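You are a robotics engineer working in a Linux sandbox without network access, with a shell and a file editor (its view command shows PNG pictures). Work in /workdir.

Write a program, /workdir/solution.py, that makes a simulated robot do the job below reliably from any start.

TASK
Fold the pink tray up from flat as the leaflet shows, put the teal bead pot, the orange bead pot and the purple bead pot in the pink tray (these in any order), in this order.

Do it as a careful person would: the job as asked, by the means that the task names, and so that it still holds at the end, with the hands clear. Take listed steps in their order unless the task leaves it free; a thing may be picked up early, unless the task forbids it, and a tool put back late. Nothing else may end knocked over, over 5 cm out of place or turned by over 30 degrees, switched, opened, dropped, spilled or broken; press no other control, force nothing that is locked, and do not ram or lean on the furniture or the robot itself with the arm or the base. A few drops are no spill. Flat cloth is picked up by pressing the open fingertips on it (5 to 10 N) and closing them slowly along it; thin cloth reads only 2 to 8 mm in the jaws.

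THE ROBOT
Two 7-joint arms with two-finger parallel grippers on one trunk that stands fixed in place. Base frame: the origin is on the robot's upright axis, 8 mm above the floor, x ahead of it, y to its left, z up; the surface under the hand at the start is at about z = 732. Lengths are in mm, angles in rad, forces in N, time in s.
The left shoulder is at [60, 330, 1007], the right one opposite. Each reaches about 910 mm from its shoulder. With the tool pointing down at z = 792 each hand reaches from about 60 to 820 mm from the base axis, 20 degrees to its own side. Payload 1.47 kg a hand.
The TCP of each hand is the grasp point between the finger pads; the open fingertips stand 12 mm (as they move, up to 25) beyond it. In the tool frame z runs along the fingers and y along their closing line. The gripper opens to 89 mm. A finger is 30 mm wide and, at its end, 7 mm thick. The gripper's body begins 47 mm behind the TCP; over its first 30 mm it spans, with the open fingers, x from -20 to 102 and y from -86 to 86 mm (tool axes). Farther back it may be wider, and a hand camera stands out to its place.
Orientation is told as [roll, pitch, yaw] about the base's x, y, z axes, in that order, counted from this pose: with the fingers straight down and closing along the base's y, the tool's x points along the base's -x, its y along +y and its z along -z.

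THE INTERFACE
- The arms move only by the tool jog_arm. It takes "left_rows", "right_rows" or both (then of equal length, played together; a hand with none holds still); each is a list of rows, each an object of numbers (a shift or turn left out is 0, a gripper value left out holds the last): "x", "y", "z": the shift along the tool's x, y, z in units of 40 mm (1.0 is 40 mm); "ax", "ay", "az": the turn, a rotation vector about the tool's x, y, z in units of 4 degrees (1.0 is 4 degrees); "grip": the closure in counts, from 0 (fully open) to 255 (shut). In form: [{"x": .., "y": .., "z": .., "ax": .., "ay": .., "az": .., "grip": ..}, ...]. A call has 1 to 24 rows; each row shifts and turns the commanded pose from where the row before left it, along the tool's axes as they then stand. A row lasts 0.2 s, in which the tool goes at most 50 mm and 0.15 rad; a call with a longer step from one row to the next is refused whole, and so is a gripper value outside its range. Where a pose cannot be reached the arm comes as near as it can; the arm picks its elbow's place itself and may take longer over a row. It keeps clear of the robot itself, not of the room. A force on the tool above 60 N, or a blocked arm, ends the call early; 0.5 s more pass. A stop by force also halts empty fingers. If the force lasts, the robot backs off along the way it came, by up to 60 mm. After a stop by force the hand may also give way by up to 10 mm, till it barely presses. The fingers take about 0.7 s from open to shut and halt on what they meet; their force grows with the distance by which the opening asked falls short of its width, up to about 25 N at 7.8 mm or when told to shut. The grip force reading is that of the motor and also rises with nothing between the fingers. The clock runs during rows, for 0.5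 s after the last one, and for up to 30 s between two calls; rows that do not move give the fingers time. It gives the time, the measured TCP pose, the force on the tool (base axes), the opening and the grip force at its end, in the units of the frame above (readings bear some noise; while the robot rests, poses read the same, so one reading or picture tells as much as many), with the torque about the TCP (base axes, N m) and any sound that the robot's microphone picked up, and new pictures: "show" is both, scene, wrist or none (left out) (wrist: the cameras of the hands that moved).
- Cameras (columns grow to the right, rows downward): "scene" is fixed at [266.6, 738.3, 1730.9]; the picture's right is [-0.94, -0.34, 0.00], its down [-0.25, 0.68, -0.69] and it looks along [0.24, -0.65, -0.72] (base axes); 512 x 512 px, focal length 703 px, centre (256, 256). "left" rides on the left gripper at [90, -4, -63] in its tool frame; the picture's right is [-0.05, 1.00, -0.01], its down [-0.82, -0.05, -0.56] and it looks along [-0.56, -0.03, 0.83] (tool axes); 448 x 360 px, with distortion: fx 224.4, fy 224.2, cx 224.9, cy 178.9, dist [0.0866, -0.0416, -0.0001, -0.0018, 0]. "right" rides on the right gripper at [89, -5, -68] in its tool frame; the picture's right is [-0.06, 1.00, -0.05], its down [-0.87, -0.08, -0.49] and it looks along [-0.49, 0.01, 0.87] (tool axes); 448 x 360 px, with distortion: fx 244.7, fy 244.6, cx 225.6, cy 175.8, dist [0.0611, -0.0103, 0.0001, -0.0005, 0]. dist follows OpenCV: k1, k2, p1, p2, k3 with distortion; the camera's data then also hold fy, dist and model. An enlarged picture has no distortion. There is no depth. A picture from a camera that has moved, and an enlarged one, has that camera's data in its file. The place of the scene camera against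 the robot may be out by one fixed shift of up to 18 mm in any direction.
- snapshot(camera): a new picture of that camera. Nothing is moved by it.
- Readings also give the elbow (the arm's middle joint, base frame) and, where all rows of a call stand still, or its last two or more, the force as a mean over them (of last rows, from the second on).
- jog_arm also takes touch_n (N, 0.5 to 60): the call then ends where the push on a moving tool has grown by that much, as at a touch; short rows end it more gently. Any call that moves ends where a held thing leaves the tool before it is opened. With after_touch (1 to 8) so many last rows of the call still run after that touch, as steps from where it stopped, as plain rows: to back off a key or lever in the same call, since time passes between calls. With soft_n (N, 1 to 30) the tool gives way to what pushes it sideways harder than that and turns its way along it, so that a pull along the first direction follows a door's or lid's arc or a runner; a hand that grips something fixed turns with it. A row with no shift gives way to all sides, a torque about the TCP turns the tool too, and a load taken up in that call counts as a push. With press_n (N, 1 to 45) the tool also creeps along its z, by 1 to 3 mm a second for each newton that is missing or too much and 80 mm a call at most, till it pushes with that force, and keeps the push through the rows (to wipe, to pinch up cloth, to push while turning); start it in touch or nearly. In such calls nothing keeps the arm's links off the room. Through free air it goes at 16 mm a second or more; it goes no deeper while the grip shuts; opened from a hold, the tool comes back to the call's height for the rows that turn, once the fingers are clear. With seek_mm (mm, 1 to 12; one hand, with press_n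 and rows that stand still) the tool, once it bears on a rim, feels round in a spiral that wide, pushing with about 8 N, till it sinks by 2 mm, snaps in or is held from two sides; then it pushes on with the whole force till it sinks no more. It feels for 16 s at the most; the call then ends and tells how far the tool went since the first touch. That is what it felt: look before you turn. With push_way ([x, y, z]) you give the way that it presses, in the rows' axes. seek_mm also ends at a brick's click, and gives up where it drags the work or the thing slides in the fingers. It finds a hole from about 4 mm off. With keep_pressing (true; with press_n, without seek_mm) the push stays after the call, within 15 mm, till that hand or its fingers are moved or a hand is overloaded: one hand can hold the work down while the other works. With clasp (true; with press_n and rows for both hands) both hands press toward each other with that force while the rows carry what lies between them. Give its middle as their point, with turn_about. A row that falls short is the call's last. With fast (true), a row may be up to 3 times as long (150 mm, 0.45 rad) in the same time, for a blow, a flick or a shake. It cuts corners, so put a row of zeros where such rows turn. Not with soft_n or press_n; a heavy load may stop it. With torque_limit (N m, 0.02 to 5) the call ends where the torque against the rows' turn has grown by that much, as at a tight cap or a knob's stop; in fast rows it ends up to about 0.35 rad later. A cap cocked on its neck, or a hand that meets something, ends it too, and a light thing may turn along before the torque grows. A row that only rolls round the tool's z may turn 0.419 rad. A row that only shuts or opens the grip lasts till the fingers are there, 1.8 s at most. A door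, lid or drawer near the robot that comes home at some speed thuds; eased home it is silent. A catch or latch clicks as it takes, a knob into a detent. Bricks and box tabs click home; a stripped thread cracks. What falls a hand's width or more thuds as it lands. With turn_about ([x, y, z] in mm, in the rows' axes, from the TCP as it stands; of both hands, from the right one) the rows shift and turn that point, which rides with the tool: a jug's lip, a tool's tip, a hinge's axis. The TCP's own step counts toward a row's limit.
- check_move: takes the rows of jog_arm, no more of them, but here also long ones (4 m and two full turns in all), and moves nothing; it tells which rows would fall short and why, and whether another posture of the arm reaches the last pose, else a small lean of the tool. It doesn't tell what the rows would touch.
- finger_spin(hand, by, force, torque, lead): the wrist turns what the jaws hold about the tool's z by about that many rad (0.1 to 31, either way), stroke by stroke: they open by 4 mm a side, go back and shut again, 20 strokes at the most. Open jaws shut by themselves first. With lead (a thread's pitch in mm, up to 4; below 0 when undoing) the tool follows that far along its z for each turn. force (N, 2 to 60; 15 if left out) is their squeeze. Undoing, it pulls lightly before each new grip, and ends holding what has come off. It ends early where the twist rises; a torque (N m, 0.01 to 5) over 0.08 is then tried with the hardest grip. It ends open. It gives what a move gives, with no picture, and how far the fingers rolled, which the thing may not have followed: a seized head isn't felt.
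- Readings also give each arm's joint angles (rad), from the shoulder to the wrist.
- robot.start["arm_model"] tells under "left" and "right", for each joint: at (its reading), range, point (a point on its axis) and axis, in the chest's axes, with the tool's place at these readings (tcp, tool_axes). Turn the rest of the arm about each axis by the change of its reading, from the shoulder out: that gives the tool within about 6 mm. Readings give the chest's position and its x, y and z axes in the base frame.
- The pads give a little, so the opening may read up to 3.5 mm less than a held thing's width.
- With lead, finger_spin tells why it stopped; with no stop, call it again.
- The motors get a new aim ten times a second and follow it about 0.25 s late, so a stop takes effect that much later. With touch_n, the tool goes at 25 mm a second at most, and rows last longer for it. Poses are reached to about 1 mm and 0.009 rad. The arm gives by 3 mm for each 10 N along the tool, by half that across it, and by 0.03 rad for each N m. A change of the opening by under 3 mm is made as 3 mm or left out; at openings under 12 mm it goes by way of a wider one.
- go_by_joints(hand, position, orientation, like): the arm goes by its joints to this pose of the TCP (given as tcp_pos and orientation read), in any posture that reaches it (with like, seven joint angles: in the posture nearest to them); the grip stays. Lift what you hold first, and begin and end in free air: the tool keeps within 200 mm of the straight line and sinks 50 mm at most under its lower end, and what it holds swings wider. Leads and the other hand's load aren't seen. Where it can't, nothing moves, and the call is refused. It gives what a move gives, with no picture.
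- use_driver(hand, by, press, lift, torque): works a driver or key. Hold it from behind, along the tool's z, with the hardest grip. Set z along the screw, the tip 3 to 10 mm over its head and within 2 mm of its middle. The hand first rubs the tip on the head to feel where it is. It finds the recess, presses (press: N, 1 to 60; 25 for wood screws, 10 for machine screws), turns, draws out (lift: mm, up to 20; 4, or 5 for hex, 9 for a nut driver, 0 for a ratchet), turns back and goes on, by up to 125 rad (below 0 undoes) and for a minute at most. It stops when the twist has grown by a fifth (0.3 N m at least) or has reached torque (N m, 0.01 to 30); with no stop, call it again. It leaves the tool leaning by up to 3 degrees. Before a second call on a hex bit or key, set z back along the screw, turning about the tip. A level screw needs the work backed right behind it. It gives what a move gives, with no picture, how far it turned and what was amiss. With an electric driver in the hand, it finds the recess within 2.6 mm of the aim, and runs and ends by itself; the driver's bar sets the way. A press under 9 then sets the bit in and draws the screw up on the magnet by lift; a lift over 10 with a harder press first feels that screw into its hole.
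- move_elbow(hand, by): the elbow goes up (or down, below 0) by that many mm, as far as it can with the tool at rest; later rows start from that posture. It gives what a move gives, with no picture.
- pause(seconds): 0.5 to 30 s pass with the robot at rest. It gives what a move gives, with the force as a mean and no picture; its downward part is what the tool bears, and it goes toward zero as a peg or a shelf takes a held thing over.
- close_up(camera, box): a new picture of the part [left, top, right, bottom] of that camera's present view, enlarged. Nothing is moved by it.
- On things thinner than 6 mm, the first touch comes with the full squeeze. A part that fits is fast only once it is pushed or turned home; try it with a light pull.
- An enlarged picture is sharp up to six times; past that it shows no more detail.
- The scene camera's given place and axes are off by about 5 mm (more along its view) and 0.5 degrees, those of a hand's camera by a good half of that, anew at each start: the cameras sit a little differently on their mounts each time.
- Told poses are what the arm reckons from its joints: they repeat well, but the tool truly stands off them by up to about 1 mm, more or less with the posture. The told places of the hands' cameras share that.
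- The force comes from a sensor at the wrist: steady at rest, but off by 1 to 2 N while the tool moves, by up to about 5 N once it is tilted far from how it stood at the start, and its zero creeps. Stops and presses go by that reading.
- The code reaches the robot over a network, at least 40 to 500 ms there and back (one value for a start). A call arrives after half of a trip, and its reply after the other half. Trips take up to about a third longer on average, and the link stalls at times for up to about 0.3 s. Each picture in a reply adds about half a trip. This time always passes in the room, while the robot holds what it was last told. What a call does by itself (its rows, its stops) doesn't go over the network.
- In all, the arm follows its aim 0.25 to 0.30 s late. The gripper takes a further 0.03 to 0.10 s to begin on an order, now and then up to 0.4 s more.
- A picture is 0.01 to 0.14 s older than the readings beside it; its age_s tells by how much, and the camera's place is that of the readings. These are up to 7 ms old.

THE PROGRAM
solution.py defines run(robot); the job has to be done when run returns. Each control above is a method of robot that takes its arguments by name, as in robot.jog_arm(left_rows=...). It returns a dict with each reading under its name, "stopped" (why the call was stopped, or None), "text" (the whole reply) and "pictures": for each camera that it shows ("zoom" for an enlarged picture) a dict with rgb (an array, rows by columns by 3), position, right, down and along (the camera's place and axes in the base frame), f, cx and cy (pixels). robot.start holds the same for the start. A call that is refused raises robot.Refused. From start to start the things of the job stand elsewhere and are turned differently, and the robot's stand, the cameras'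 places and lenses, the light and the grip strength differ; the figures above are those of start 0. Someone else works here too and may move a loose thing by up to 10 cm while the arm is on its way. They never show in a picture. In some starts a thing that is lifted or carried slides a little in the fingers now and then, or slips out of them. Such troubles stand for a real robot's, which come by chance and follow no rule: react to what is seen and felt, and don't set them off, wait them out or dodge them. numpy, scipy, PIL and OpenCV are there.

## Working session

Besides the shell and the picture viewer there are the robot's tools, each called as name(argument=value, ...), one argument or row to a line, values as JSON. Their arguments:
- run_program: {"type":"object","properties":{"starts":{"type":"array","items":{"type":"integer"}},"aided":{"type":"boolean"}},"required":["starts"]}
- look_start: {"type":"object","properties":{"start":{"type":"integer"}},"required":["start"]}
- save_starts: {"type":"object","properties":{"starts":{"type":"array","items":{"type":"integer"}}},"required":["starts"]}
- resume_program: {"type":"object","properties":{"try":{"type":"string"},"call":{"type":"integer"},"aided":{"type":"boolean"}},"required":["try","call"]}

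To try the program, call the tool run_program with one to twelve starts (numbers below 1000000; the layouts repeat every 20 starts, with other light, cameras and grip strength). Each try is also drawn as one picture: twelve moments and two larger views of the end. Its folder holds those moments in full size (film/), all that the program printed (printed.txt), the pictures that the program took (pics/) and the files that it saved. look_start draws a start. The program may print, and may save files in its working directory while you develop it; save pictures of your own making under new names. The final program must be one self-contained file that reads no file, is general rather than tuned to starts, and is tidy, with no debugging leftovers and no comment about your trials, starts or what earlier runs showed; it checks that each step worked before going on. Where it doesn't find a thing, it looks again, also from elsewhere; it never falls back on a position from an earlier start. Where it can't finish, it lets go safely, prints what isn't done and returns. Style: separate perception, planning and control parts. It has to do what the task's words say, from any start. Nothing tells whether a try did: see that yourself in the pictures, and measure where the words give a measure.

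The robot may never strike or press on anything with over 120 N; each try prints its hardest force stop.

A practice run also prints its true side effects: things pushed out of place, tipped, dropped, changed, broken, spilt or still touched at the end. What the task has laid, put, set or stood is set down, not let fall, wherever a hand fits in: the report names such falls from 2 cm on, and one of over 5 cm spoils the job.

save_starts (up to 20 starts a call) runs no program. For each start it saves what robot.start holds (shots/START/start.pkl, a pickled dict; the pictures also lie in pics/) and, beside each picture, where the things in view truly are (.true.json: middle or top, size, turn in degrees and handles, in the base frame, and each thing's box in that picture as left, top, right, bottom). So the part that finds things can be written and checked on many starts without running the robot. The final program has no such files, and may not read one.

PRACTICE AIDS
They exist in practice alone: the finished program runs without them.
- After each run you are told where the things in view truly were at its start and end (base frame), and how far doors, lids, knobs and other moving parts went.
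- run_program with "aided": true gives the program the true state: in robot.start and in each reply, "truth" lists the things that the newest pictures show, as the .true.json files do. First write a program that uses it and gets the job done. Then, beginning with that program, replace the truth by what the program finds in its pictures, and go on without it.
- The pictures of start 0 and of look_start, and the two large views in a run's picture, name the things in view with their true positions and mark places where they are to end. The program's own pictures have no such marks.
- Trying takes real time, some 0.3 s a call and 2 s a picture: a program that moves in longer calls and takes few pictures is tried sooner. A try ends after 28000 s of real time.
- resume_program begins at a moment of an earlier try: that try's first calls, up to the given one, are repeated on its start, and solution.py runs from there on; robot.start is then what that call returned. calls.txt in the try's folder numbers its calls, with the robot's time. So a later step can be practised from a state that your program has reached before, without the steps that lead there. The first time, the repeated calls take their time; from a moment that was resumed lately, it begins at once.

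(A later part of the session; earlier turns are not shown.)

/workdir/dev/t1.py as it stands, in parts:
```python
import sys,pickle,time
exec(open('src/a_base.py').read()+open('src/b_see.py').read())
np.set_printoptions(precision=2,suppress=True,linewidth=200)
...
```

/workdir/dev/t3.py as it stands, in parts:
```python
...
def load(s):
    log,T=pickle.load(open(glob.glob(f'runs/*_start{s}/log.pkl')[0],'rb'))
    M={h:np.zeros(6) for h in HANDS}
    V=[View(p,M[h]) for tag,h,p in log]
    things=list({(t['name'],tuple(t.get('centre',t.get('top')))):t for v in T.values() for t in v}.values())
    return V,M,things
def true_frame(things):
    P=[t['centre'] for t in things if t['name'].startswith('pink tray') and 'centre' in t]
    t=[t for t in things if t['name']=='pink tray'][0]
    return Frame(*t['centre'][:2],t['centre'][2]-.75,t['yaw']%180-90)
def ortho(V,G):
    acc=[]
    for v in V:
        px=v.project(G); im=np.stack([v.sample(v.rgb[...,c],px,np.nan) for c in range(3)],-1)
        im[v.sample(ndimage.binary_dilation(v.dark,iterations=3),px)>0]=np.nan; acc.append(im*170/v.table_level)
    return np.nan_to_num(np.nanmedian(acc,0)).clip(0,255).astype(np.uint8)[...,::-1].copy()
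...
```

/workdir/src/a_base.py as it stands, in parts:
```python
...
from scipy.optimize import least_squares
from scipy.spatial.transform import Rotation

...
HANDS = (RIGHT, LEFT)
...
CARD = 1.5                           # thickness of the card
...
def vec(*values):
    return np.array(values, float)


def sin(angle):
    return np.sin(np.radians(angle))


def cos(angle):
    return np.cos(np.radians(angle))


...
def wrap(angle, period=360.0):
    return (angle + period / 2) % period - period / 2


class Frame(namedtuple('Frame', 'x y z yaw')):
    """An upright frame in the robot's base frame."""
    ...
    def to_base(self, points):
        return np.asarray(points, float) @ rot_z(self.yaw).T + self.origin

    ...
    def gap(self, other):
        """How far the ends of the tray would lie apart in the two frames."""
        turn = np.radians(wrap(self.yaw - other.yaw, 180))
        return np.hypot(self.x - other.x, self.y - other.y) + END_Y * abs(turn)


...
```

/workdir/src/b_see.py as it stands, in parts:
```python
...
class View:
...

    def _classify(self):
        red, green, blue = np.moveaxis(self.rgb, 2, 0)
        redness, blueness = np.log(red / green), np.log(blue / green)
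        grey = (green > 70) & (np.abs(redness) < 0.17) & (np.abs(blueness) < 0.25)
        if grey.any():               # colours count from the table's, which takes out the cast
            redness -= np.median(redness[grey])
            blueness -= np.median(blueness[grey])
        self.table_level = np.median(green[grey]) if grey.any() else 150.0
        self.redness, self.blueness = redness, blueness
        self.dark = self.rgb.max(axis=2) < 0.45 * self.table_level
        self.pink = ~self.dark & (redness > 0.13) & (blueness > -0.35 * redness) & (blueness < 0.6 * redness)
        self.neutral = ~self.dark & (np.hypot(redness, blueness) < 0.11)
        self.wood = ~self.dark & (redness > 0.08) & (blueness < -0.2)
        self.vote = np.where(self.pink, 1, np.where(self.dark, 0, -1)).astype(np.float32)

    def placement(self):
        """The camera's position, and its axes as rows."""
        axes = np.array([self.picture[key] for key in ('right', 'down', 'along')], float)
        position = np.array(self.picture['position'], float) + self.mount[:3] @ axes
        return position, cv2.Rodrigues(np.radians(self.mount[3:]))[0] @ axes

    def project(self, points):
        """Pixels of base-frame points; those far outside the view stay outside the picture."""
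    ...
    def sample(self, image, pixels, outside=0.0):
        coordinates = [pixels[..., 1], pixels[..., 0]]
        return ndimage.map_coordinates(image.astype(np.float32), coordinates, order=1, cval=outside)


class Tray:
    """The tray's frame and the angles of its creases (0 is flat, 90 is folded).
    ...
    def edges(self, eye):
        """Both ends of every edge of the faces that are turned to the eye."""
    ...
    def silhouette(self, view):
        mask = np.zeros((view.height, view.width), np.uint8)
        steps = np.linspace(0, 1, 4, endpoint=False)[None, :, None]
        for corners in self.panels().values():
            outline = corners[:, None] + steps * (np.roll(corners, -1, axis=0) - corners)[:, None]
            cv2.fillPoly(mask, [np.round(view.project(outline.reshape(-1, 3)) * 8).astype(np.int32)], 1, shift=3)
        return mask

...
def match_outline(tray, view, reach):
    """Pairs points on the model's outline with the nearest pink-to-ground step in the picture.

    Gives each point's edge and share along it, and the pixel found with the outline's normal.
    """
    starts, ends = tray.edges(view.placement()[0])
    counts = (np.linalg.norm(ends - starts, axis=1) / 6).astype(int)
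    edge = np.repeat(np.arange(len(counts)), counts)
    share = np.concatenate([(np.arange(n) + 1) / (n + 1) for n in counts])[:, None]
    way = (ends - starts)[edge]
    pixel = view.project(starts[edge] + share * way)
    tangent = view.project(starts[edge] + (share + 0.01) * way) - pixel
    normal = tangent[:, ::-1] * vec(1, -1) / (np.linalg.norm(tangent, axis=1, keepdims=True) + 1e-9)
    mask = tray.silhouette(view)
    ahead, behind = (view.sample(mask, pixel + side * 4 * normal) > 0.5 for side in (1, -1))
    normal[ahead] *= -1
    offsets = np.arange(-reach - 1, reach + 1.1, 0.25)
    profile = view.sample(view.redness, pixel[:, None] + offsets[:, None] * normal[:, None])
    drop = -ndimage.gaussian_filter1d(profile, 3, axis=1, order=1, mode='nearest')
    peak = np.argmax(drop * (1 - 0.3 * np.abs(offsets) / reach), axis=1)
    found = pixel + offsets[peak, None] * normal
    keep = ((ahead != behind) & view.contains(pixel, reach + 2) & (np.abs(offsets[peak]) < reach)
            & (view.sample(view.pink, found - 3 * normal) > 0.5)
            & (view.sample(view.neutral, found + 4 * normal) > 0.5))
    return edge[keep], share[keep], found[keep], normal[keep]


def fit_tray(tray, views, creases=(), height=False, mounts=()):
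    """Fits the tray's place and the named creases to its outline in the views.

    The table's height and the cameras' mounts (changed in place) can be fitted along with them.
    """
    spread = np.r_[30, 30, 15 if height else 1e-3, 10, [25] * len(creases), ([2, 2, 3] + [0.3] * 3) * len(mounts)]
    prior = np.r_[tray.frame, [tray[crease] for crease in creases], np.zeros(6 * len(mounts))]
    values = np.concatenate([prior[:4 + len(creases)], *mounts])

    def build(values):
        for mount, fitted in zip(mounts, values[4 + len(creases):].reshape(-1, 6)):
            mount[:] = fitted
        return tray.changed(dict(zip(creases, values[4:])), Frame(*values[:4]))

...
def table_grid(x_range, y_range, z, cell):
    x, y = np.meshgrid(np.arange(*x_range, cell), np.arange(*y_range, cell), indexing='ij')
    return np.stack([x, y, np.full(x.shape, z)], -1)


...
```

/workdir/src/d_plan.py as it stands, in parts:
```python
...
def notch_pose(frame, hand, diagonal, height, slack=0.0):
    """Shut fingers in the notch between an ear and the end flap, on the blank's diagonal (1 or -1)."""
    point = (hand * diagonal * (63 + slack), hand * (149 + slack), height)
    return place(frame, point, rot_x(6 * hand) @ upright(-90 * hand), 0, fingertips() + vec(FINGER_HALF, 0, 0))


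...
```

View /workdir/dev/m.png

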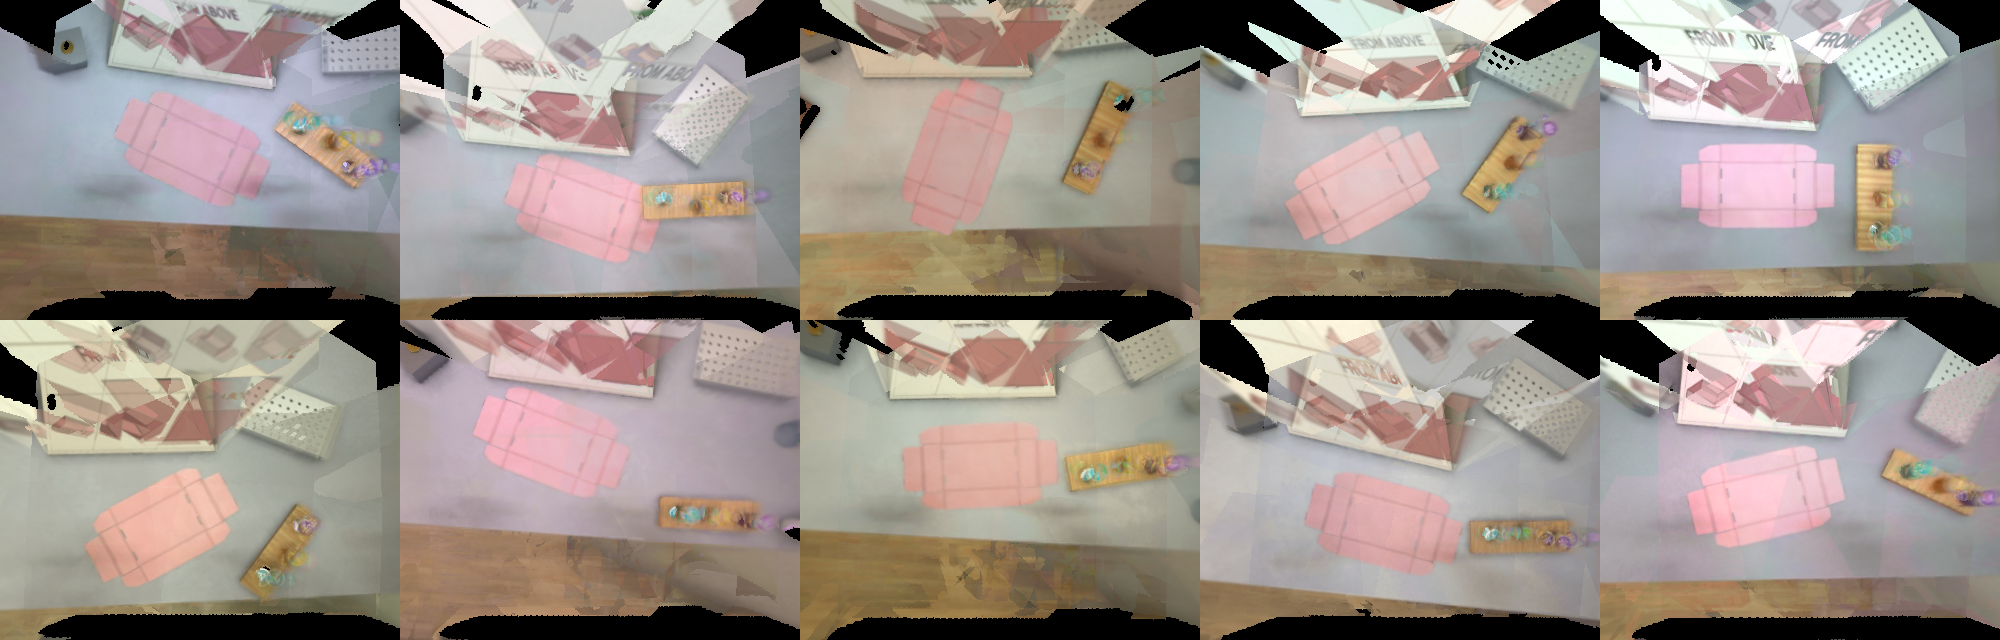

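```bash
cd /workdir; cat > dev/t4.py <<'E'
__n=__name__; __name__='x'; exec(open('dev/t3.py').read())
rows=[]
for s in range(100,110):
    V,M,things=load(s); F=true_frame(things); tr=Tray(F); out=[]
    for k in (4,5,6):
        v=V[k]; m=tr.silhouette(v); ins=ndimage.binary_erosion(m,iterations=6)&~v.dark; ring=ndimage.binary_dilation(m,iterations=16)&~ndimage.binary_dilation(m,iterations=6)&~v.dark
        out.append(f"{np.median(v.rgb[ins],0).astype(int)}{np.median(v.rgb[ring],0).astype(int)} {np.median(v.redness[ins]):.2f},{np.median(v.blueness[ins]):.2f}")
    print(s,' | '.join(out))
    if s in (102,106,109): rows.append(np.hstack([np.asarray(V[k].picture['rgb'],np.uint8)[...,::-1] for k in (4,6,8,9)]))
cv2.imwrite('dev/m.png',np.vstack(rows))
E
python3 dev/t4.py
```

```text
100 [168 131 150][128 130 145] 0.26,0.04 | [187 154 163][140 155 163] 0.29,0.01 | [176 136 156][140 143 159] 0.27,0.04
101 [251 193 204][190 180 178] 0.22,0.05 | [231 189 193][167 176 180] 0.24,0.01 | [258 195 206][211 194 199] 0.23,0.05
102 [258 226 219][228 232 212] 0.16,0.04 | [258 193 185][215 198 178] 0.20,0.06 | [258 225 218][233 247 230] 0.18,0.05
103 [217 190 191][159 174 175] 0.21,0.00 | [258 210 207][193 186 187] 0.16,-0.01 | [228 202 204][175 192 194] 0.21,0.01
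104 [229 203 215][151 166 170] 0.17,0.04 | [239 189 216][161 162 176] 0.22,0.06 | [221 195 207][153 169 174] 0.20,0.04
105 [251 203 183][184 188 175] 0.22,-0.02 | [252 189 171][181 181 169] 0.29,-0.02 | [241 195 176][182 186 173] 0.23,-0.02
106 [258 219 223][234 217 220] 0.08,0.00 | [252 185 200][198 181 194] 0.21,0.02 | [258 247 251][258 243 249] -0.03,0.01
107 [256 194 176][191 188 171] 0.24,0.02 | [221 172 161][174 180 167] 0.28,0.01 | [244 185 168][194 191 174] 0.25,0.02
108 [223 173 170][188 186 180] 0.24,0.02 | [229 175 180][187 185 191] 0.25,0.00 | [201 155 152][172 169 164] 0.24,0.02
109 [235 203 207][171 181 182] 0.19,0.01 | [257 190 208][186 167 181] 0.19,0.02 | [236 203 207][173 184 185] 0.20,0.02
```

View /workdir/dev/m.png

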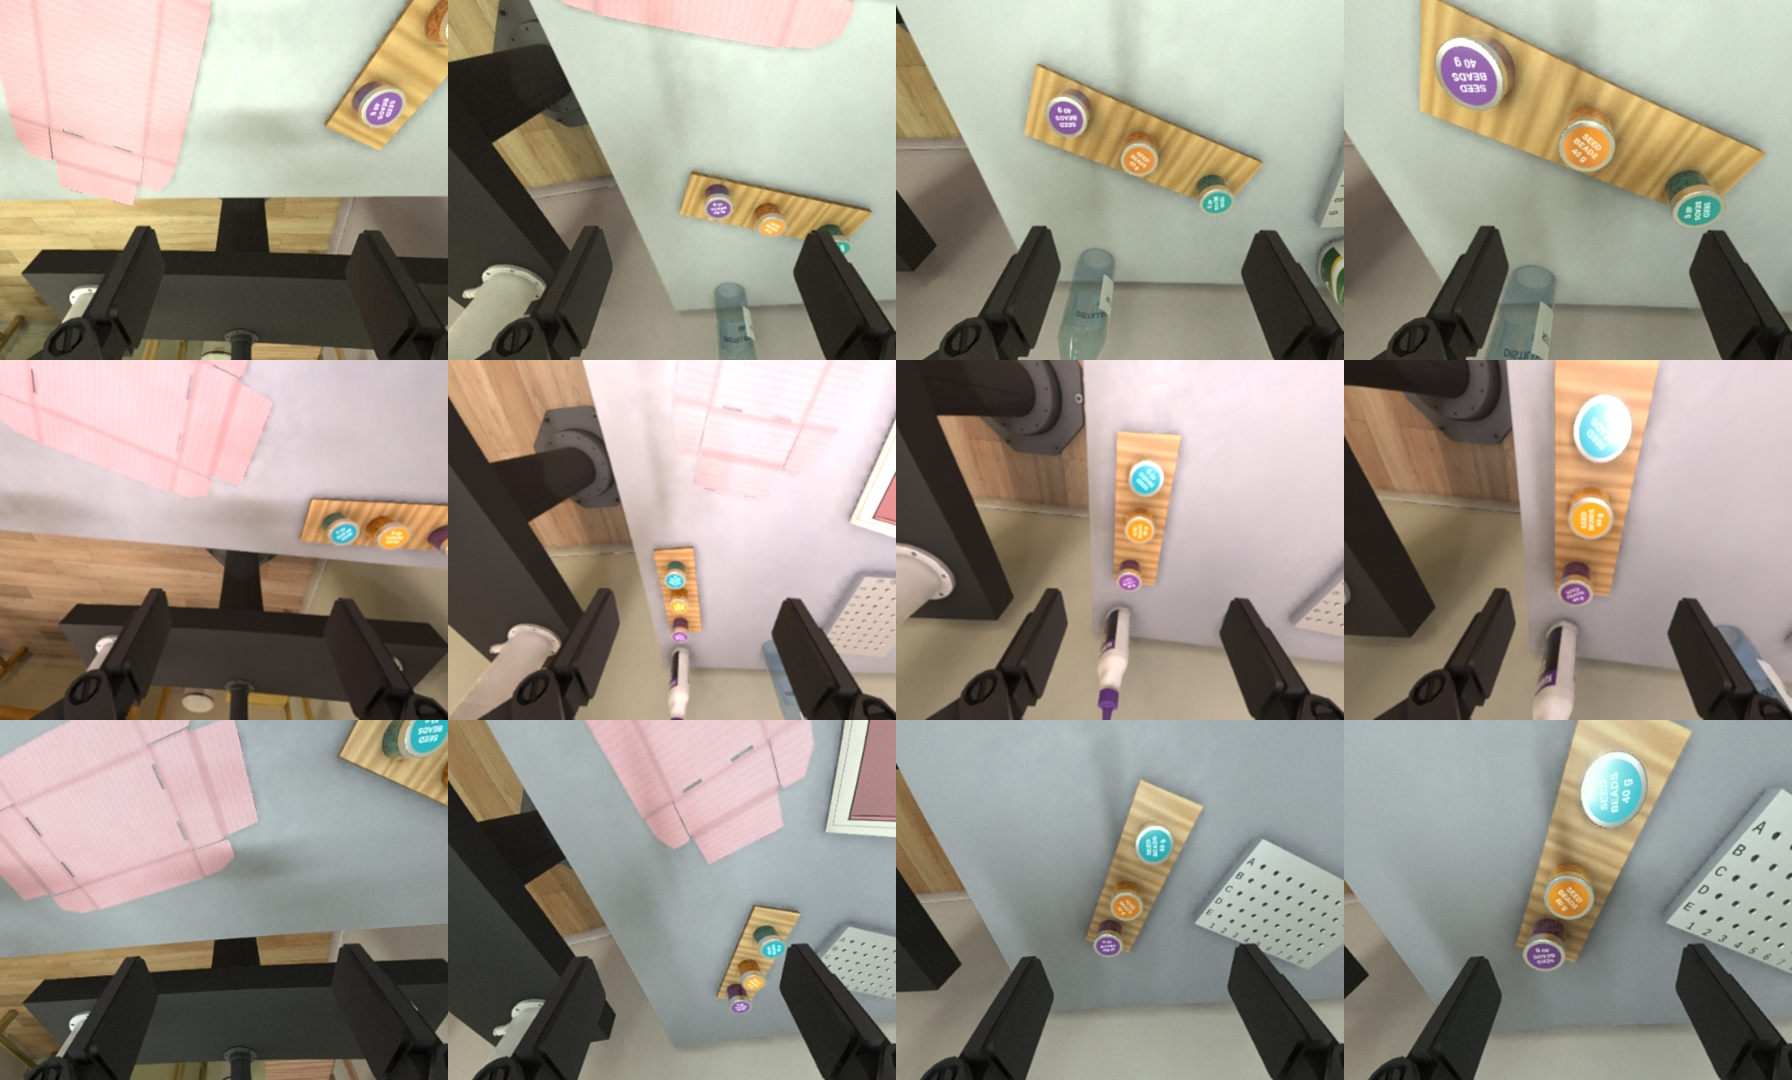

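```bash
cd /workdir; cat > dev/t5.py <<'E'
__n=__name__; __name__='x'; exec(open('dev/t3.py').read())
from scipy.optimize import least_squares
res={}
for s in range(100,110):
    V,M,things=load(s); F=true_frame(things); V=V[:8]; ms=list(M.values())
    tr=fit_tray(Tray(F),V,mounts=ms); mt=[match_outline(tr,v,4) for v in V]
    def f(x,raw=False):
        ms[0][:]=x[3:9]; ms[1][:]=x[9:15]; t=Tray(Frame(x[0],x[1],F.z,x[2])); out=[]
        for v,(e,sh,fo,n) in zip(V,mt):
            a,b=t.edges(v.placement()[0]); out.append(np.sum((v.project(a[e]+sh*(b-a)[e])-fo)*n,1)+x[15])
        out=np.concatenate(out)
        return out if raw else np.r_[out*.5,x[3:15]/np.tile([2,2,6,.3,.3,.3],2)]
    x=least_squares(f,np.r_[tr.frame.x,tr.frame.y,tr.frame.yaw,ms[0],ms[1],0],loss='soft_l1',f_scale=.5,diff_step=None).x
    r=f(x,True); print(s,x[:3]-[F.x,F.y,F.yaw],x[3:9],x[9:15],'bias %.2f'%x[15],'mad %.2f'%np.median(abs(r)))
    for e,v in zip(np.concatenate([m[0] for m in mt]),r): res.setdefault(e,[]).append(v)
a,b=Tray(Frame(0,0,0,0)).edges(vec(0,0,500))
print(' '.join(f"({(a[e]+b[e])[0]/2:.0f},{(a[e]+b[e])[1]/2:.0f}):{-np.median(v):.1f}" for e,v in sorted(res.items()) if len(v)>40 and (a[e]+b[e])[1]>-1))
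E
python3 dev/t5.py
```

```text
100 [ 0.7 -0.5  0.4] [ 0.2  1.8  5.6  0.2 -0.1 -0. ] [ 0.8 -1.7  8.2  0.1  0.  -0.2] bias 0.24 mad 0.13
101 [-0.9  0.5 -0.4] [-2.3 -2.7  2.7 -0.5  0.   0. ] [-2.6 -0.  -4.3 -0.   0.2  0.3] bias 0.25 mad 0.09
102 [ 0.6  0.9 -0.1] [ 0.3 -2.8  2.5  0.  -0.1  0.5] [-0.2 -0.2 -3.   0.   0.1  0.1] bias 0.24 mad 0.12
103 [ 0.3 -0.8  0.1] [-1.9  0.8  2.3  0.4  0.4  0.5] [-0.7 -2.  -1.7  0.1  0.4  0. ] bias 0.50 mad 0.15
104 [-0.8  0.5  0.1] [ 0.2 -3.6  3.3 -0.3  0.  -0.3] [ 0.6  0.9  5.5 -0.2 -0.1 -0.1] bias 0.23 mad 0.11
105 [ 0.1 -0.2  0.3] [-3.6 -1.3 -1.7  0.2  0.2  0.1] [-1.8 -1.8  3.1 -0.1 -0.   0. ] bias 0.24 mad 0.12
106 [-0.3 -0.4  0.3] [-2.7 -1.1  2.2  0.1  0.2 -0.1] [-2.2  0.4  3.8 -0.2  0.2 -0.1] bias 0.43 mad 0.16
107 [-0.6 -0.1 -0.1] [-2.7 -2.  -0.3 -0.1  0.4  0.2] [-2.3 -2.7  4.3 -0.1  0.2 -0.1] bias 0.23 mad 0.10
108 [-0.7  0.5  0.1] [-0.4 -3.2 -1.9 -0.2  0.  -0.1] [ 2.7 -1.8 -3.  -0.5 -0.  -0.2] bias 0.11 mad 0.06
109 [-0.9 -0.5  0.5] [-0.4  2.5  8.8  0.1 -0.2  0.3] [-1.5  0.5  9.6  0.   0.1 -0. ] bias 0.24 mad 0.13
(-104,0):-0.0 (-76,148):0.0 (-94,136):-0.1 (-102,108):-0.1 (104,0):-0.1 (76,148):0.0 (94,136):-0.1 (102,108):-0.1 (55,169):-0.1 (0,191):0.1 (-55,169):-0.1
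```

```bash
cd /workdir; python3 - <<'E'
s=open('src/b_see.py').read()
old=s[s.index('    def _classify(self):'):s.index('    def placement(self):')]
new='''    def _classify(self):
        red, green, blue = np.moveaxis(self.rgb, 2, 0)
        redness, blueness = np.log(red / green), np.log(blue / green)
        burnt = red > 253            # overexposed, so redder than it reads
        grey = (green > 70) & ~burnt & (np.abs(redness) < 0.14) & (np.abs(blueness) < 0.2)
        if grey.any():               # colours count from the table's, which takes out the cast
            redness -= np.median(redness[grey])
            blueness -= np.median(blueness[grey])
        self.table_level = np.median(green[grey]) if grey.any() else 150.0
        self.redness, self.blueness = redness, blueness
        self.dark = self.rgb.max(axis=2) < 0.45 * self.table_level
        self.pink = (~self.dark & (redness > np.where(burnt, 0.07, 0.11))
                     & (blueness > -0.35 * redness) & (blueness < 0.6 * redness))
        self.neutral = ~self.dark & ~self.pink & (np.hypot(redness, blueness) < 0.11)
        self.wood = ~self.dark & (redness > 0.05) & (blueness < -0.2)
        self.vote = np.where(self.pink, 1, np.where(self.dark | burnt & self.neutral, 0, -1)).astype(np.float32)

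'''
s=s.replace(old,new)
s=s.replace("[2, 2, 3] + [0.3] * 3","[2, 2, 6] + [0.3] * 3")
s=s.replace("found = pixel + offsets[peak, None] * normal","found = pixel + (offsets[peak, None] - 0.25) * normal          # the brighter pink bleeds outward")
open('src/b_see.py','w').write(s)
E
cat > src/c_see.py <<'E'

class TableMap:
    """How far each spot of the table is from the things on it, and from its near edge."""
    CORNER, SIZE, CELL = vec(100, -400), vec(900, 1000), 3.0

    def __init__(self, blank, views):
        grid = table_grid(*zip(self.CORNER, self.CORNER + self.SIZE), blank.frame.z, self.CELL)
        seen, bare = np.zeros((2, *grid.shape[:2]))
        for view in views:
            pixels = view.project(grid)
            seen += view.sample(~ndimage.binary_dilation(view.dark, iterations=4), pixels)
            bare += view.sample(self._bare_table(blank, view), pixels)
        free = ndimage.binary_fill_holes(bare > np.maximum(0.4 * seen, 0.5))
        edge = np.where(free.any(axis=0), free.argmax(axis=0), 0)
        middle = int((blank.frame.y - self.CORNER[1]) / self.CELL)
        columns = np.arange(middle - 50, middle + 50)
        slope, offset, *_ = theilslopes(edge[columns], columns)
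        inset = (np.arange(len(free))[:, None] - offset - slope * np.arange(len(edge))) * self.CELL
        taken = ~free & (inset > 12)
        self.inset = inset
        self.distance = (ndimage.distance_transform_edt(~taken) - ndimage.distance_transform_edt(taken)) * self.CELL

    @staticmethod
    def _bare_table(blank, view):
        """The blank, and the even grey areas that border on it."""
        slope = ndimage.gaussian_gradient_magnitude(np.log(view.rgb.sum(axis=2)), 1.0)
        areas, _ = ndimage.label((slope < 0.012) & ~view.dark & (np.hypot(view.redness, view.blueness) < 0.14))
        card = blank.silhouette(view) > 0
        border = areas[ndimage.binary_dilation(card, iterations=10) & ~card & (areas > 0)]
        table = np.isin(areas, np.flatnonzero(np.bincount(border, minlength=1) > 0.15 * len(border)))
        card = ndimage.binary_dilation(card, iterations=2) & ~view.wood & ~view.dark
        return cv2.morphologyEx((table | card).astype(np.uint8), cv2.MORPH_CLOSE, np.ones((9, 9)))

    def _read(self, field, points):
        cells = (np.asarray(points)[..., :2] - self.CORNER) / self.CELL
        return ndimage.map_coordinates(field, np.moveaxis(cells, -1, 0), order=1, mode='nearest')

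    def to_things(self, points):
        return self._read(self.distance, points)

    def to_edge(self, points):
        return self._read(self.inset, points)

E
sed -i 's/^from scipy.spatial.transform import Rotation/&\nfrom scipy.stats import theilslopes/' src/a_base.py
cat > dev/t6.py <<'E'
__n=__name__; __name__='x'; exec(open('dev/t3.py').read())
import warnings; warnings.simplefilter('ignore')
ims=[]
for s in map(int,sys.argv[1:]):
    V,M,things=load(s); F=true_frame(things); V=V[:8]; ms=list(M.values())
    tr=fit_tray(Tray(F),V,mounts=ms); t0=time.time(); tm=TableMap(tr,V)
    im=ortho(V,table_grid(*zip(tm.CORNER,tm.CORNER+tm.SIZE),F.z,tm.CELL))
    im[abs(tm.distance-1.5)<2]=(0,0,255); im[abs(tm.inset)<1.6]=(0,255,0)
    if 'plan_slide' in globals():
        W=choose_workplace(tm,tr.frame); dg,fr=plan_slide(tm,tr.frame,W); print(s,np.array(W),dg,[np.array(f)[[0,1,3]] for f in fr],'%.1f s'%(time.time()-t0))
        for f,col in zip([tr.frame]+fr,[(0,0,0)]+[(0,255,255)]*(len(fr)-1)+[(255,0,0)]):
            cv2.polylines(im,[((f.to_base(blank_outline())[:,:2]-tm.CORNER)/tm.CELL)[:,::-1].round().astype(np.int32)],True,col)
            for h in HANDS: cv2.circle(im,tuple(((notch_pose(f,h,dg,0).p[:2]-tm.CORNER)/tm.CELL)[::-1].round().astype(int).tolist()),3,col,-1)
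    ims.append(im[::-1,::-1])
while len(ims)%5: ims.append(ims[0]*0)
cv2.imwrite('dev/m.png',np.vstack([np.hstack(ims[i:i+5]) for i in range(0,len(ims),5)]))
E
cat > src/e_plan.py <<'E'

def blank_outline():
    """Points round the flat blank."""
    quarter = [(104.5, 0), (104.5, 60), (102, 123), (88, 148), (54, 191), (0, 191)]
    half = quarter + [(-x, y) for x, y in quarter[::-1]]
    return np.array([(x, y, 0) for x, y in half] + [(-x, -y, 0) for x, y in half])


def shortfall(needed, room):
    return np.maximum(needed - room, 0)


def choose_workplace(table, frame):
    """A place for folding that both hands reach well, with room round it for the leaning hands."""
    room = ([(215, y, 0) for y in range(-100, 161, 40)]
            + [(x, y, 0) for x in range(-120, 121, 20) for y in (-225, -190, 190, 225)])
    footing = [(-128, -150, 0), (-128, 150, 0)]
    x, y = np.meshgrid(np.arange(360, 621, 4.0), np.arange(0, 281, 4.0))
    shifts = np.stack([x.ravel(), y.ravel(), np.zeros(x.size)], -1)
    options = []
    for yaw in range(-12, 13, 2):
        turned = Frame(0, 0, frame.z, yaw)
        cost = (shortfall(0, table.to_things(turned.to_base(room) + shifts[:, None])).max(axis=1) * 10
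                + shortfall(0, table.to_edge(turned.to_base(footing) + shifts[:, None])).max(axis=1) * 20
                + np.linalg.norm(shifts[:, :2] - (470, 60), axis=1) + 2 * abs(yaw))
        options.append((cost.min(), Frame(*shifts[cost.argmin(), :2], frame.z, yaw)))
    return min(options)[1]


def plan_slide(table, start, goal):
    """The diagonal to hold the blank by, and the frames to slide it through, clear of other things."""
    def cost(diagonal, frames):
        total = 0.0
        for first, last in zip([start] + frames, frames):
            for values in np.linspace(first, last, 8):
                frame = Frame(*values)
                fingers = frame.to_base([(hand * diagonal * 70, hand * y, 0) for hand in HANDS for y in (152, 182)])
                risk = (shortfall(12, table.to_things(frame.to_base(blank_outline()))).max()
                        + shortfall(25, table.to_things(fingers)).max() + 2 * shortfall(10, table.to_edge(fingers)).max())
                total += (1 + risk ** 2 / 4) * (first.gap(last) + 10)
        return total

    change = np.subtract(goal, start)
    options = [(diagonal, [Frame(*(start + change * (x, y, 0, turn) + vec(0, detour, 0, 0))), goal])
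               for diagonal, x, y, turn, detour in product((1, -1), (0, 0.5, 1), (0.5, 1), (0, 0.5, 1), (0, 40))]
    return min(options, key=lambda option: cost(*option))

E
python3 dev/t6.py 100 101 102 103 104 105 106 107 108 109
```

```text
100 [528.   96.  731.3  -2. ] 1 [array([552. ,  81.7, -13.3]), array([528.,  96.,  -2.])] 0.6 s
101 [360.  248.  741.3  -4. ] -1 [array([394.2, 169.2, -19.5]), array([360., 248.,  -4.])] 0.6 s
102 [512.   60.  749.3   2. ] 1 [array([534.9, 148.5,  70. ]), array([512.,  60.,   2.])] 0.6 s
103 [448.  108.  743.3  -2. ] 1 [array([466.6, 125.6,  13. ]), array([448., 108.,  -2.])] 0.6 s
104 [416.   24.  742.3   2. ] 1 [array([416.,  24.,   2.]), array([416.,  24.,   2.])] 0.6 s
105 [376.  200.  749.3   2. ] 1 [array([376. , 200. ,  15.2]), array([376., 200.,   2.])] 0.6 s
106 [548.  148.  741.3  -4. ] -1 [array([595.7, 159.1, -20.7]), array([548., 148.,  -4.])] 0.6 s
107 [540.  100.  735.3  -2. ] 1 [array([562.5,  99. ,   2.9]), array([540., 100.,  -2.])] 0.6 s
108 [400.  188.  742.3  -6. ] 1 [array([419.9, 138.7, -15. ]), array([400., 188.,  -6.])] 0.6 s
109 [436.  160.  738.2   0. ] 1 [array([471.7, 146.7,  13.5]), array([436., 160.,   0.])] 0.6 s
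```

View /workdir/dev/m.png

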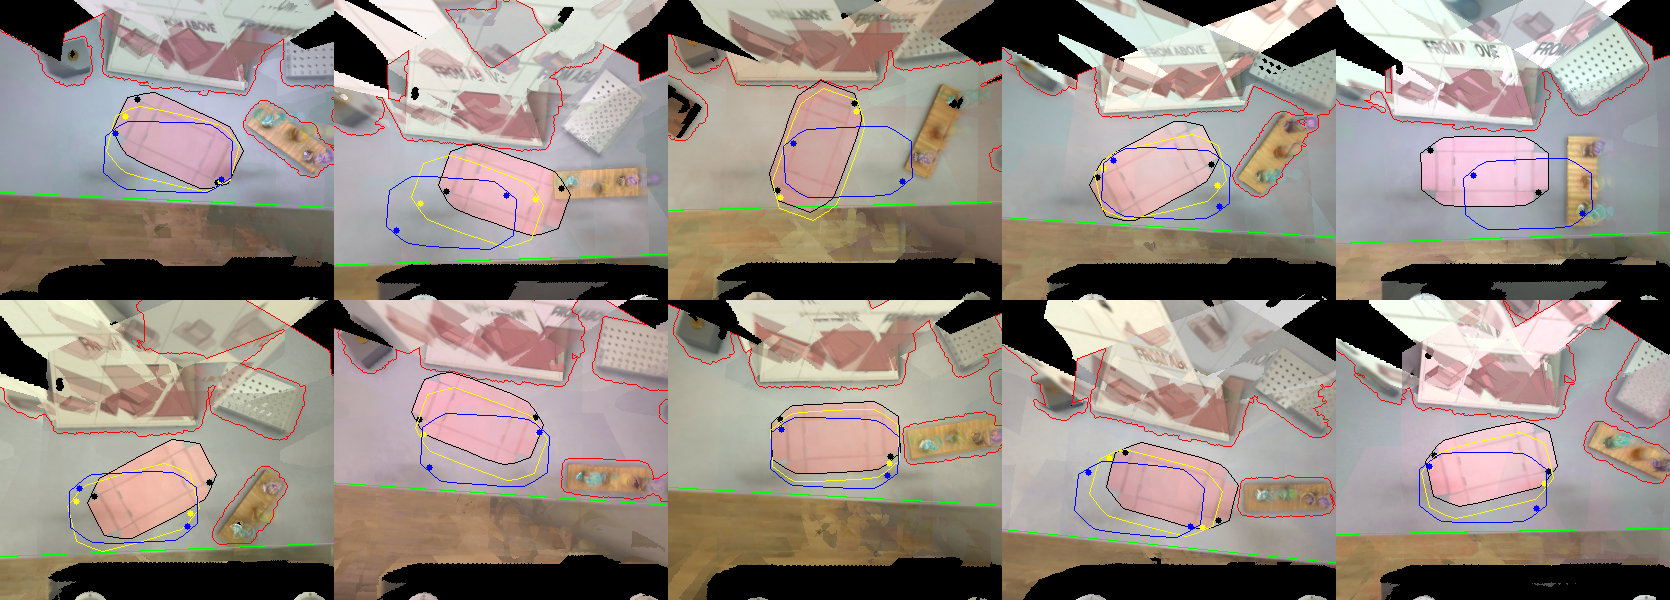

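```bash
cd /workdir; python3 - <<'E'
s=open('src/c_see.py').read()
s=s.replace("free = ndimage.binary_fill_holes(bare > np.maximum(0.4 * seen, 0.5))","free = ndimage.median_filter(bare > np.maximum(0.4 * seen, 0.5), 7)")
open('src/c_see.py','w').write(s)
s=open('src/e_plan.py').read()
s=s.replace("(215, y, 0)","(175, y, 0)").replace("(-225, -190, 190, 225)","(-220, -180, -140, 180, 220)")
open('src/e_plan.py','w').write(s)
E
python3 dev/t6.py 100 101 102 103 104 105 106 107 108 109 | cut -c1-100
```

```text
100 [528.   92.  731.3  -2. ] 1 [array([552. ,  79.7,  -2. ]), array([528.,  92.,  -2.])] 0.7 s
101 [376.  164.  741.3   0. ] 1 [array([376. , 127.2, -19.5]), array([376., 164.,   0.])] 0.6 s
102 [512.  128.  749.3   0. ] 1 [array([534.9, 142.5,  70. ]), array([512., 128.,   0.])] 0.7 s
103 [468.  128.  743.3   0. ] 1 [array([476.6, 135.6,   0. ]), array([468., 128.,   0.])] 0.7 s
104 [428.  148.  742.3   0. ] 1 [array([428. , 148. ,   0.1]), array([428., 148.,   0.])] 0.6 s
105 [416.  180.  749.3  -2. ] 1 [array([416. , 180. ,  28.4]), array([416., 180.,  -2.])] 0.7 s
106 [548.  132.  741.3  -4. ] -1 [array([643.3, 172. , -12.3]), array([548., 132.,  -4.])] 0.7 s
107 [548.  116.  735.3   0. ] 1 [array([548. , 116. ,   1.5]), array([548., 116.,   0.])] 0.7 s
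108 [404.  112.  742.3  -2. ] 1 [array([421.9, 100.7, -15. ]), array([404., 112.,  -2.])] 0.7 s
109 [460.   76.  738.2   0. ] 1 [array([483.7, 104.7,  13.5]), array([460.,  76.,   0.])] 0.7 s
```

View /workdir/dev/m.png

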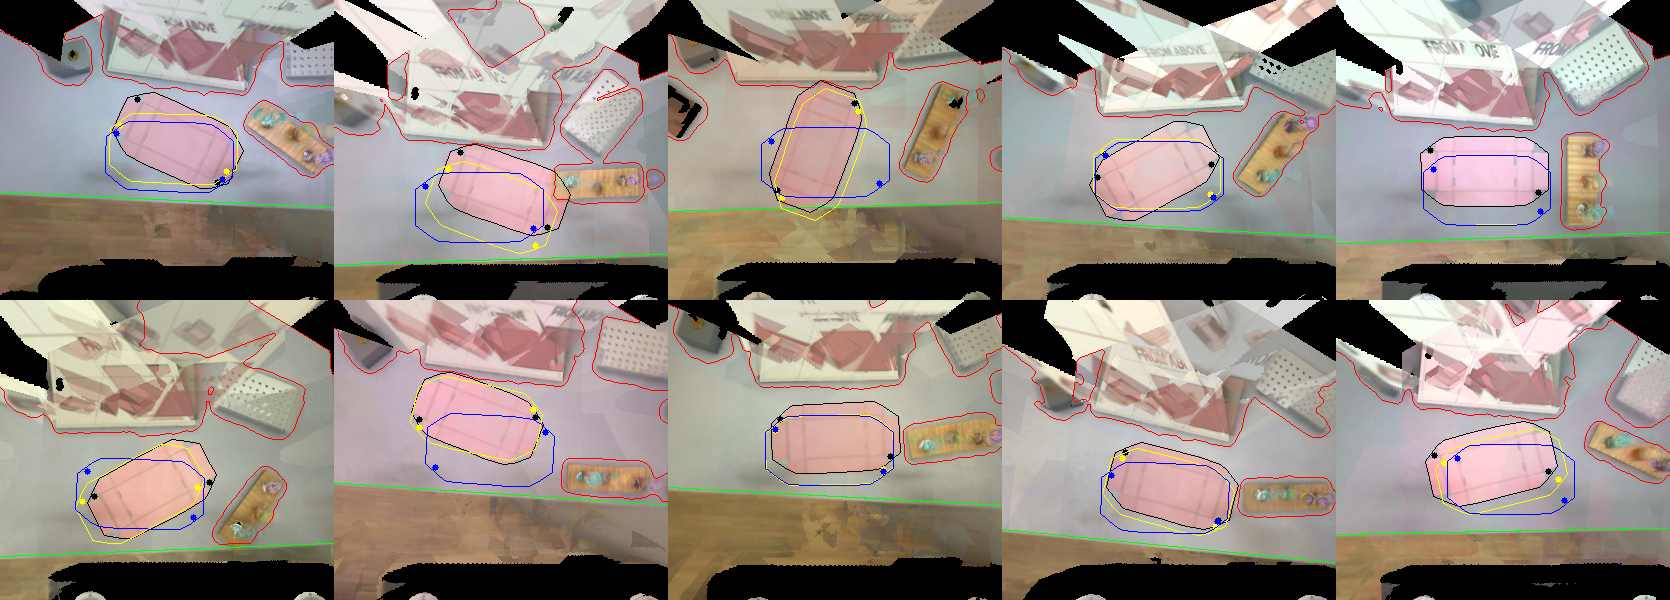

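```bash
cd /workdir; cat >> src/c_see.py <<'E'

Board = namedtuple('Board', 'middle axis half_length half_width')
Pot = namedtuple('Pot', 'foot score')


def largest_area(mask):
    areas, count = ndimage.label(mask)
    return areas == 1 + np.bincount(areas.ravel())[1:].argmax() if count else mask


def find_board(table, views, table_z):
    """The wooden board that the pots stand on; None if it isn't in the views."""
    grid = table_grid((150, 900), (-520, 300), table_z + BOARD, 2.0)
    votes = 0
    for view in views:
        votes = votes + view.sample(1.0 * view.wood - 1.0 * (view.neutral | view.pink), view.project(grid))
    wood = ndimage.binary_opening((votes > 0.5) & (table.to_edge(grid) > 8), iterations=2)
    points = grid[largest_area(ndimage.binary_closing(wood, iterations=12))][:, :2]
    if len(points) < 1500:
        return None
    middle, sides, angle = cv2.minAreaRect(points.astype(np.float32))
    angle += 90 * (sides[1] > sides[0])
    return Board(vec(*middle, table_z), vec(cos(angle % 180), sin(angle % 180), 0), max(sides) / 2, min(sides) / 2)


def pot_pixels(view, colour):
    """Where the picture has the colour of a pot's label and beads."""
    red, blue = view.redness, view.blueness
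    if colour == 'teal':
        mask = (red < -0.3) & (blue > 0.5 * red) & (blue < -0.4 * red)
    elif colour == 'purple':
        mask = (blue > 0.2) & (red > 0.3 * blue) & (red < 1.6 * blue)
    else:
        warmth = red - blue
        wood = view.wood & (view.rgb[..., 0] > 0.8 * view.table_level)
        mask = (warmth > (np.median(warmth[wood]) + 0.3 if wood.any() else 0).clip(0.8, 1.1)) & (red > 0.25) & (blue < -0.4)
    return mask & (view.rgb.max(axis=2) > 0.25 * view.table_level)


def find_pot(colour, views, table_z):
    """The upright pot of that colour; None if it isn't in the views.

    A pot's footprint is where both its top and its foot, traced into the pictures, have its colour.
    """
    masks = [pot_pixels(view, colour) for view in views]
    disc = cv2.getStructuringElement(cv2.MORPH_ELLIPSE, (21, 21))
    options = []
    for level in (table_z + CARD, table_z + BOARD):
        grid = table_grid((150, 900), (-520, 450), level, 2.0)
        cover, seen = 0, 0
        for view, mask in zip(views, masks):
            sections = []
            for height in (0, POT_HEIGHT):
                pixels = view.project(grid + vec(0, 0, height))
                sections.append(cv2.morphologyEx(view.sample(mask, pixels), cv2.MORPH_CLOSE, disc))
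            cover = cover + np.minimum(*sections)
            seen = seen + np.maximum(view.sample(~view.dark, pixels), sections[1])
        score = cv2.filter2D(cover / np.maximum(seen, 1), -1, disc / disc.sum())
        score = ndimage.gaussian_filter(score, 1.5)
        options.append(Pot(grid[largest_area(score > 0.9 * score.max() - 1e-6)].mean(axis=0), score.max()))
    pot = max(options, key=lambda option: option.score)
    return pot if pot.score > 0.3 else None

E
sed -i 's/^OPEN = 88.9 .*/BOARD = 12.0                         # thickness of the board under the pots\nPOT_HEIGHT, POT_RADIUS = 35.0, 22.0\n\n&/' src/a_base.py
cat > dev/t7.py <<'E'
__n=__name__; __name__='x'; exec(open('dev/t3.py').read())
ims=[]
for s in map(int,sys.argv[1:]):
    V,M,things=load(s); F=true_frame(things); ms=list(M.values())
    tr=fit_tray(Tray(F),V[:8],mounts=ms); tm=TableMap(tr,V[:8]); b=find_board(tm,V[:8],F.z); t=[t for t in things if t['name']=='pot board'][0]
    out=f"{s} board {b.middle[:2]-t['centre'][:2]} {wrap(np.degrees(np.arctan2(b.axis[1],b.axis[0]))-t['yaw']-90,180):.0f} {2*b.half_length-t['size'][1]:.0f} {2*b.half_width-t['size'][0]:.0f}"
    P=np.array([t['centre'] for t in things if t['name']=='bead pot']); t0=time.time()
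    for c in ('teal','orange','purple'):
        p=find_pot(c,V[8:],F.z)
        if p is None: out+=' | none'; continue
        d=p.foot[:2]-P[:,:2]; out+=f" | {d[np.linalg.norm(d,axis=1).argmin()]} {p.foot[2]-F.z:.0f} {p.score:.2f}"
    print(out,'%.1f'%(time.time()-t0))
    v=V[9]; im=np.asarray(v.picture['rgb'],np.uint8)[...,::-1].copy()
    for c,col in (('teal',(0,255,0)),('orange',(0,0,255)),('purple',(255,0,0))): im[pot_pixels(v,c)]=col
    ims.append(im[:280,50:400])
cv2.imwrite('dev/m.png',np.vstack([np.hstack(ims[i:i+5]) for i in range(0,len(ims),5)]))
E
python3 dev/t7.py 100 101 102 103 104 105 106 107 108 109
```

```text
100 board [ 5.8 -3.6] -1 1 14 | [ 6.5 -5.2] 2 0.52 | [-0.  -6.2] 2 0.80 | none 0.6
101 board [-0.9  1. ] -0 2 -0 | [ 0.1 -5.1] 2 0.40 | [-1. -4.] 2 0.70 | none 0.5
102 board [-0.2  0.5] -0 1 13 | none | [-0.9 -2.9] 2 0.55 | [-8.9 -5.9] 2 0.33 0.5
103 board [-3.1 -2.9] -0 0 19 | [-10.3  -9.4] 2 0.36 | [-0.  -5.2] 2 0.70 | none 0.5
104 board [ 0. -2.] 0 -1 14 | none | [-0.2 -3.4] 2 0.85 | none 0.5
105 board [-4.3 -5.6] 0 1 21 | [-5.8 -8.6] 2 0.41 | [ 0. -5.] 2 0.66 | none 0.5
106 board [-0.4  1.2] 0 4 2 | [-0.8 -4.7] 2 0.43 | [ 0. -3.] 2 0.71 | none 0.5
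107 board [-1.6 -0. ] 0 5 3 | [-3.  -3.4] 2 0.67 | [-7.5 -8.1] 2 0.94 | none 0.5
108 board [-0.7  1. ] -0 3 0 | [-2.6 -5.8] 2 0.40 | [ 0.  -4.4] 2 0.72 | none 0.5
109 board [1.5 1.9] -0 4 10 | [ 4.1 -5.6] 2 0.46 | [-0.7 -4. ] 2 0.78 | none 0.5
```

View /workdir/dev/m.png

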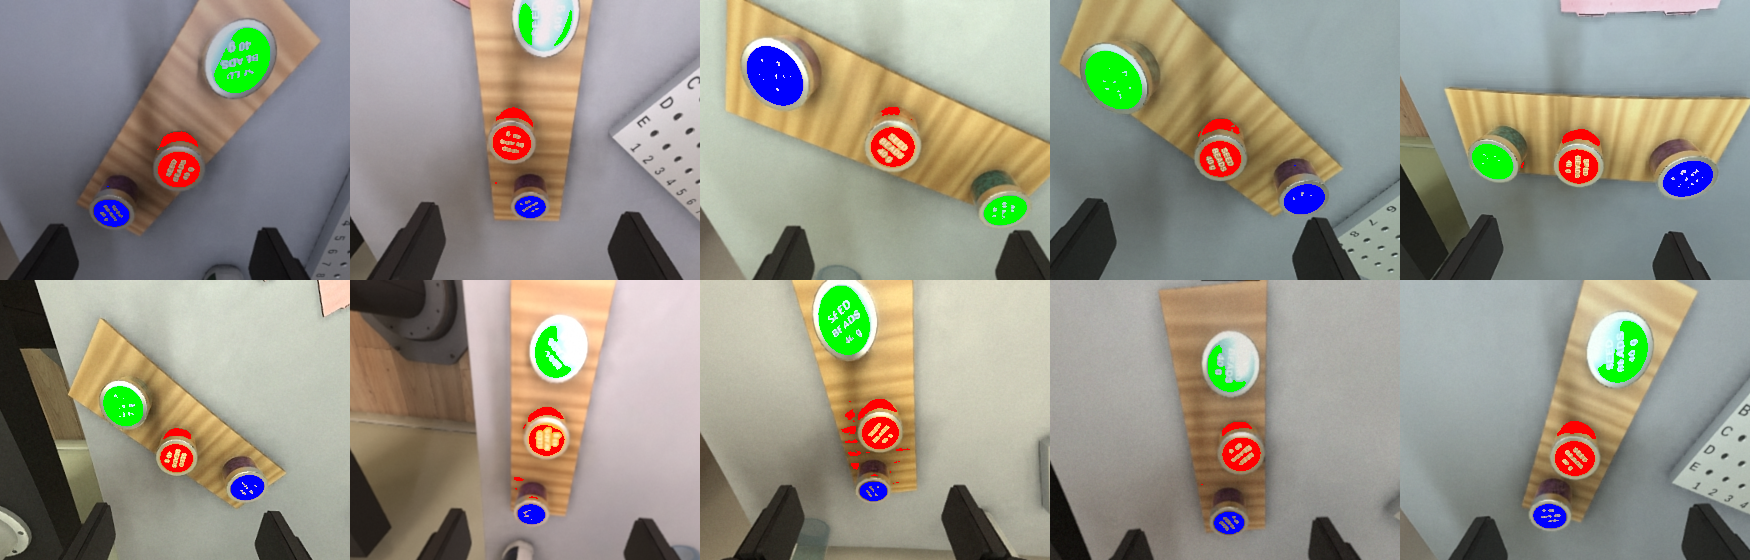

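```bash
cd /workdir; python3 - <<'E'
s=open('src/c_see.py').read()
s=s[:s.index('def pot_pixels')]
s=s.replace("Pot = namedtuple('Pot', 'foot score')\n","")
s+='''def label_tint(view, colour):
    """How strongly each pixel has the colour of that pot's label, and where it clearly has."""
    red, blue = view.redness, view.blueness
    if colour == 'teal':
        return -red, (red < -0.25) & (blue > 0.5 * red) & (blue < -0.4 * red) & ~view.dark
    if colour == 'purple':
        return blue, (blue > 0.2) & (red > 0.3 * blue) & (red < 1.6 * blue) & ~view.dark
    warmth = red - blue
    wood = view.wood & (view.rgb[..., 0] > view.table_level)
    return warmth, (warmth > (np.median(warmth[wood]) + 0.35 if wood.sum() > 5000 else 0.75)) & (blue < -0.35) & ~view.dark


def find_lid(colour, views, near, reach, heights):
    """The middle of that pot's lid, within reach of near and between the heights; None if it isn't there."""
    tints, masks = zip(*(label_tint(view, colour) for view in views))
    distance = np.hypot(*np.mgrid[-24:25:2, -24:25:2])
    label, rim = distance < 16, (distance > 20) & (distance < 24)
    best = (0, None)
    for height in np.arange(heights[0], heights[1] + 1, 3.0):
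        grid = table_grid(near[0] + vec(-reach, reach), near[1] + vec(-reach, reach), height, 2.0)
        cover, seen = 0, 0
        for view, mask in zip(views, masks):
            pixels = view.project(grid)
            cover, seen = cover + view.sample(mask, pixels), seen + view.sample(~view.dark, pixels)
        score = cv2.filter2D(cover / np.maximum(seen, 1), -1, label / label.sum() - rim / rim.sum())
        if score.max() > best[0]:
            best = (score.max(), grid[np.unravel_index(score.argmax(), score.shape)])
    if best[0] < 0.4:
        return None
    spokes = np.array([(cos(angle), sin(angle), 0) for angle in range(0, 360, 8)])

    def blur(circle):
        """Less, the more the tint drops across the circle."""
        middle = vec(*circle[:2], np.clip(circle[2], *heights))
        rings = middle + (circle[3] + vec(-1.2, 1.2))[:, None, None] * spokes
        return sum(np.tanh(np.diff(view.sample(tint, view.project(rings)), axis=0) * 3).sum()
                   for view, tint in zip(views, tints))

    starts = [np.r_[best[1], radius] + np.vstack([np.zeros(4), np.eye(4)]) for radius in (16, 18)]
    fits = [minimize(blur, start[0], method='Nelder-Mead', options={'initial_simplex': start, 'xatol': 0.05, 'fatol': 0.01})
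            for start in starts]
    circle = min(fits, key=lambda fit: fit.fun).x
    return vec(*circle[:2], np.clip(circle[2], *heights))

'''
open('src/c_see.py','w').write(s)
s=open('src/a_base.py').read()
s=s.replace("least_squares","minimize"); open('src/a_base.py','w').write(s)
s=open('src/b_see.py').read()
s=s.replace("image.astype(np.float32), coordinates","np.asarray(image, np.float32), coordinates"); open('src/b_see.py','w').write(s)
s=open('dev/t7.py').read()
s=s.replace("P=np.array([t['centre'] for","P=np.array([t['centre'][:2]+[t['foot_top_z'][1]] for").replace("find_pot(c,V[8:],F.z)","find_lid(c,V[8:],b.middle,250,(F.z+30,F.z+54))").replace("d=p.foot[:2]-P[:,:2]","d=p-P").replace(" {p.foot[2]-F.z:.0f} {p.score:.2f}","")
open('dev/t7.py','w').write(s)
E
python3 dev/t7.py 100 101 102 103 104 105 106 107 108 109 | sed 's/board[^|]*//'
```

```text
100 | [-0.3  0.3  5.2] | [-0.3  1.9  5.2] | [1.4 2.7 5.2] 0.4Traceback (most recent call last):
  File "/workdir/dev/t7.py", line 14, in <module>
    for c,col in (('teal',(0,255,0)),('orange',(0,0,255)),('purple',(255,0,0))): im[pot_pixels(v,c)]=col
                                                                                    ^^^^^^^^^^
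NameError: name 'pot_pixels' is not defined
```

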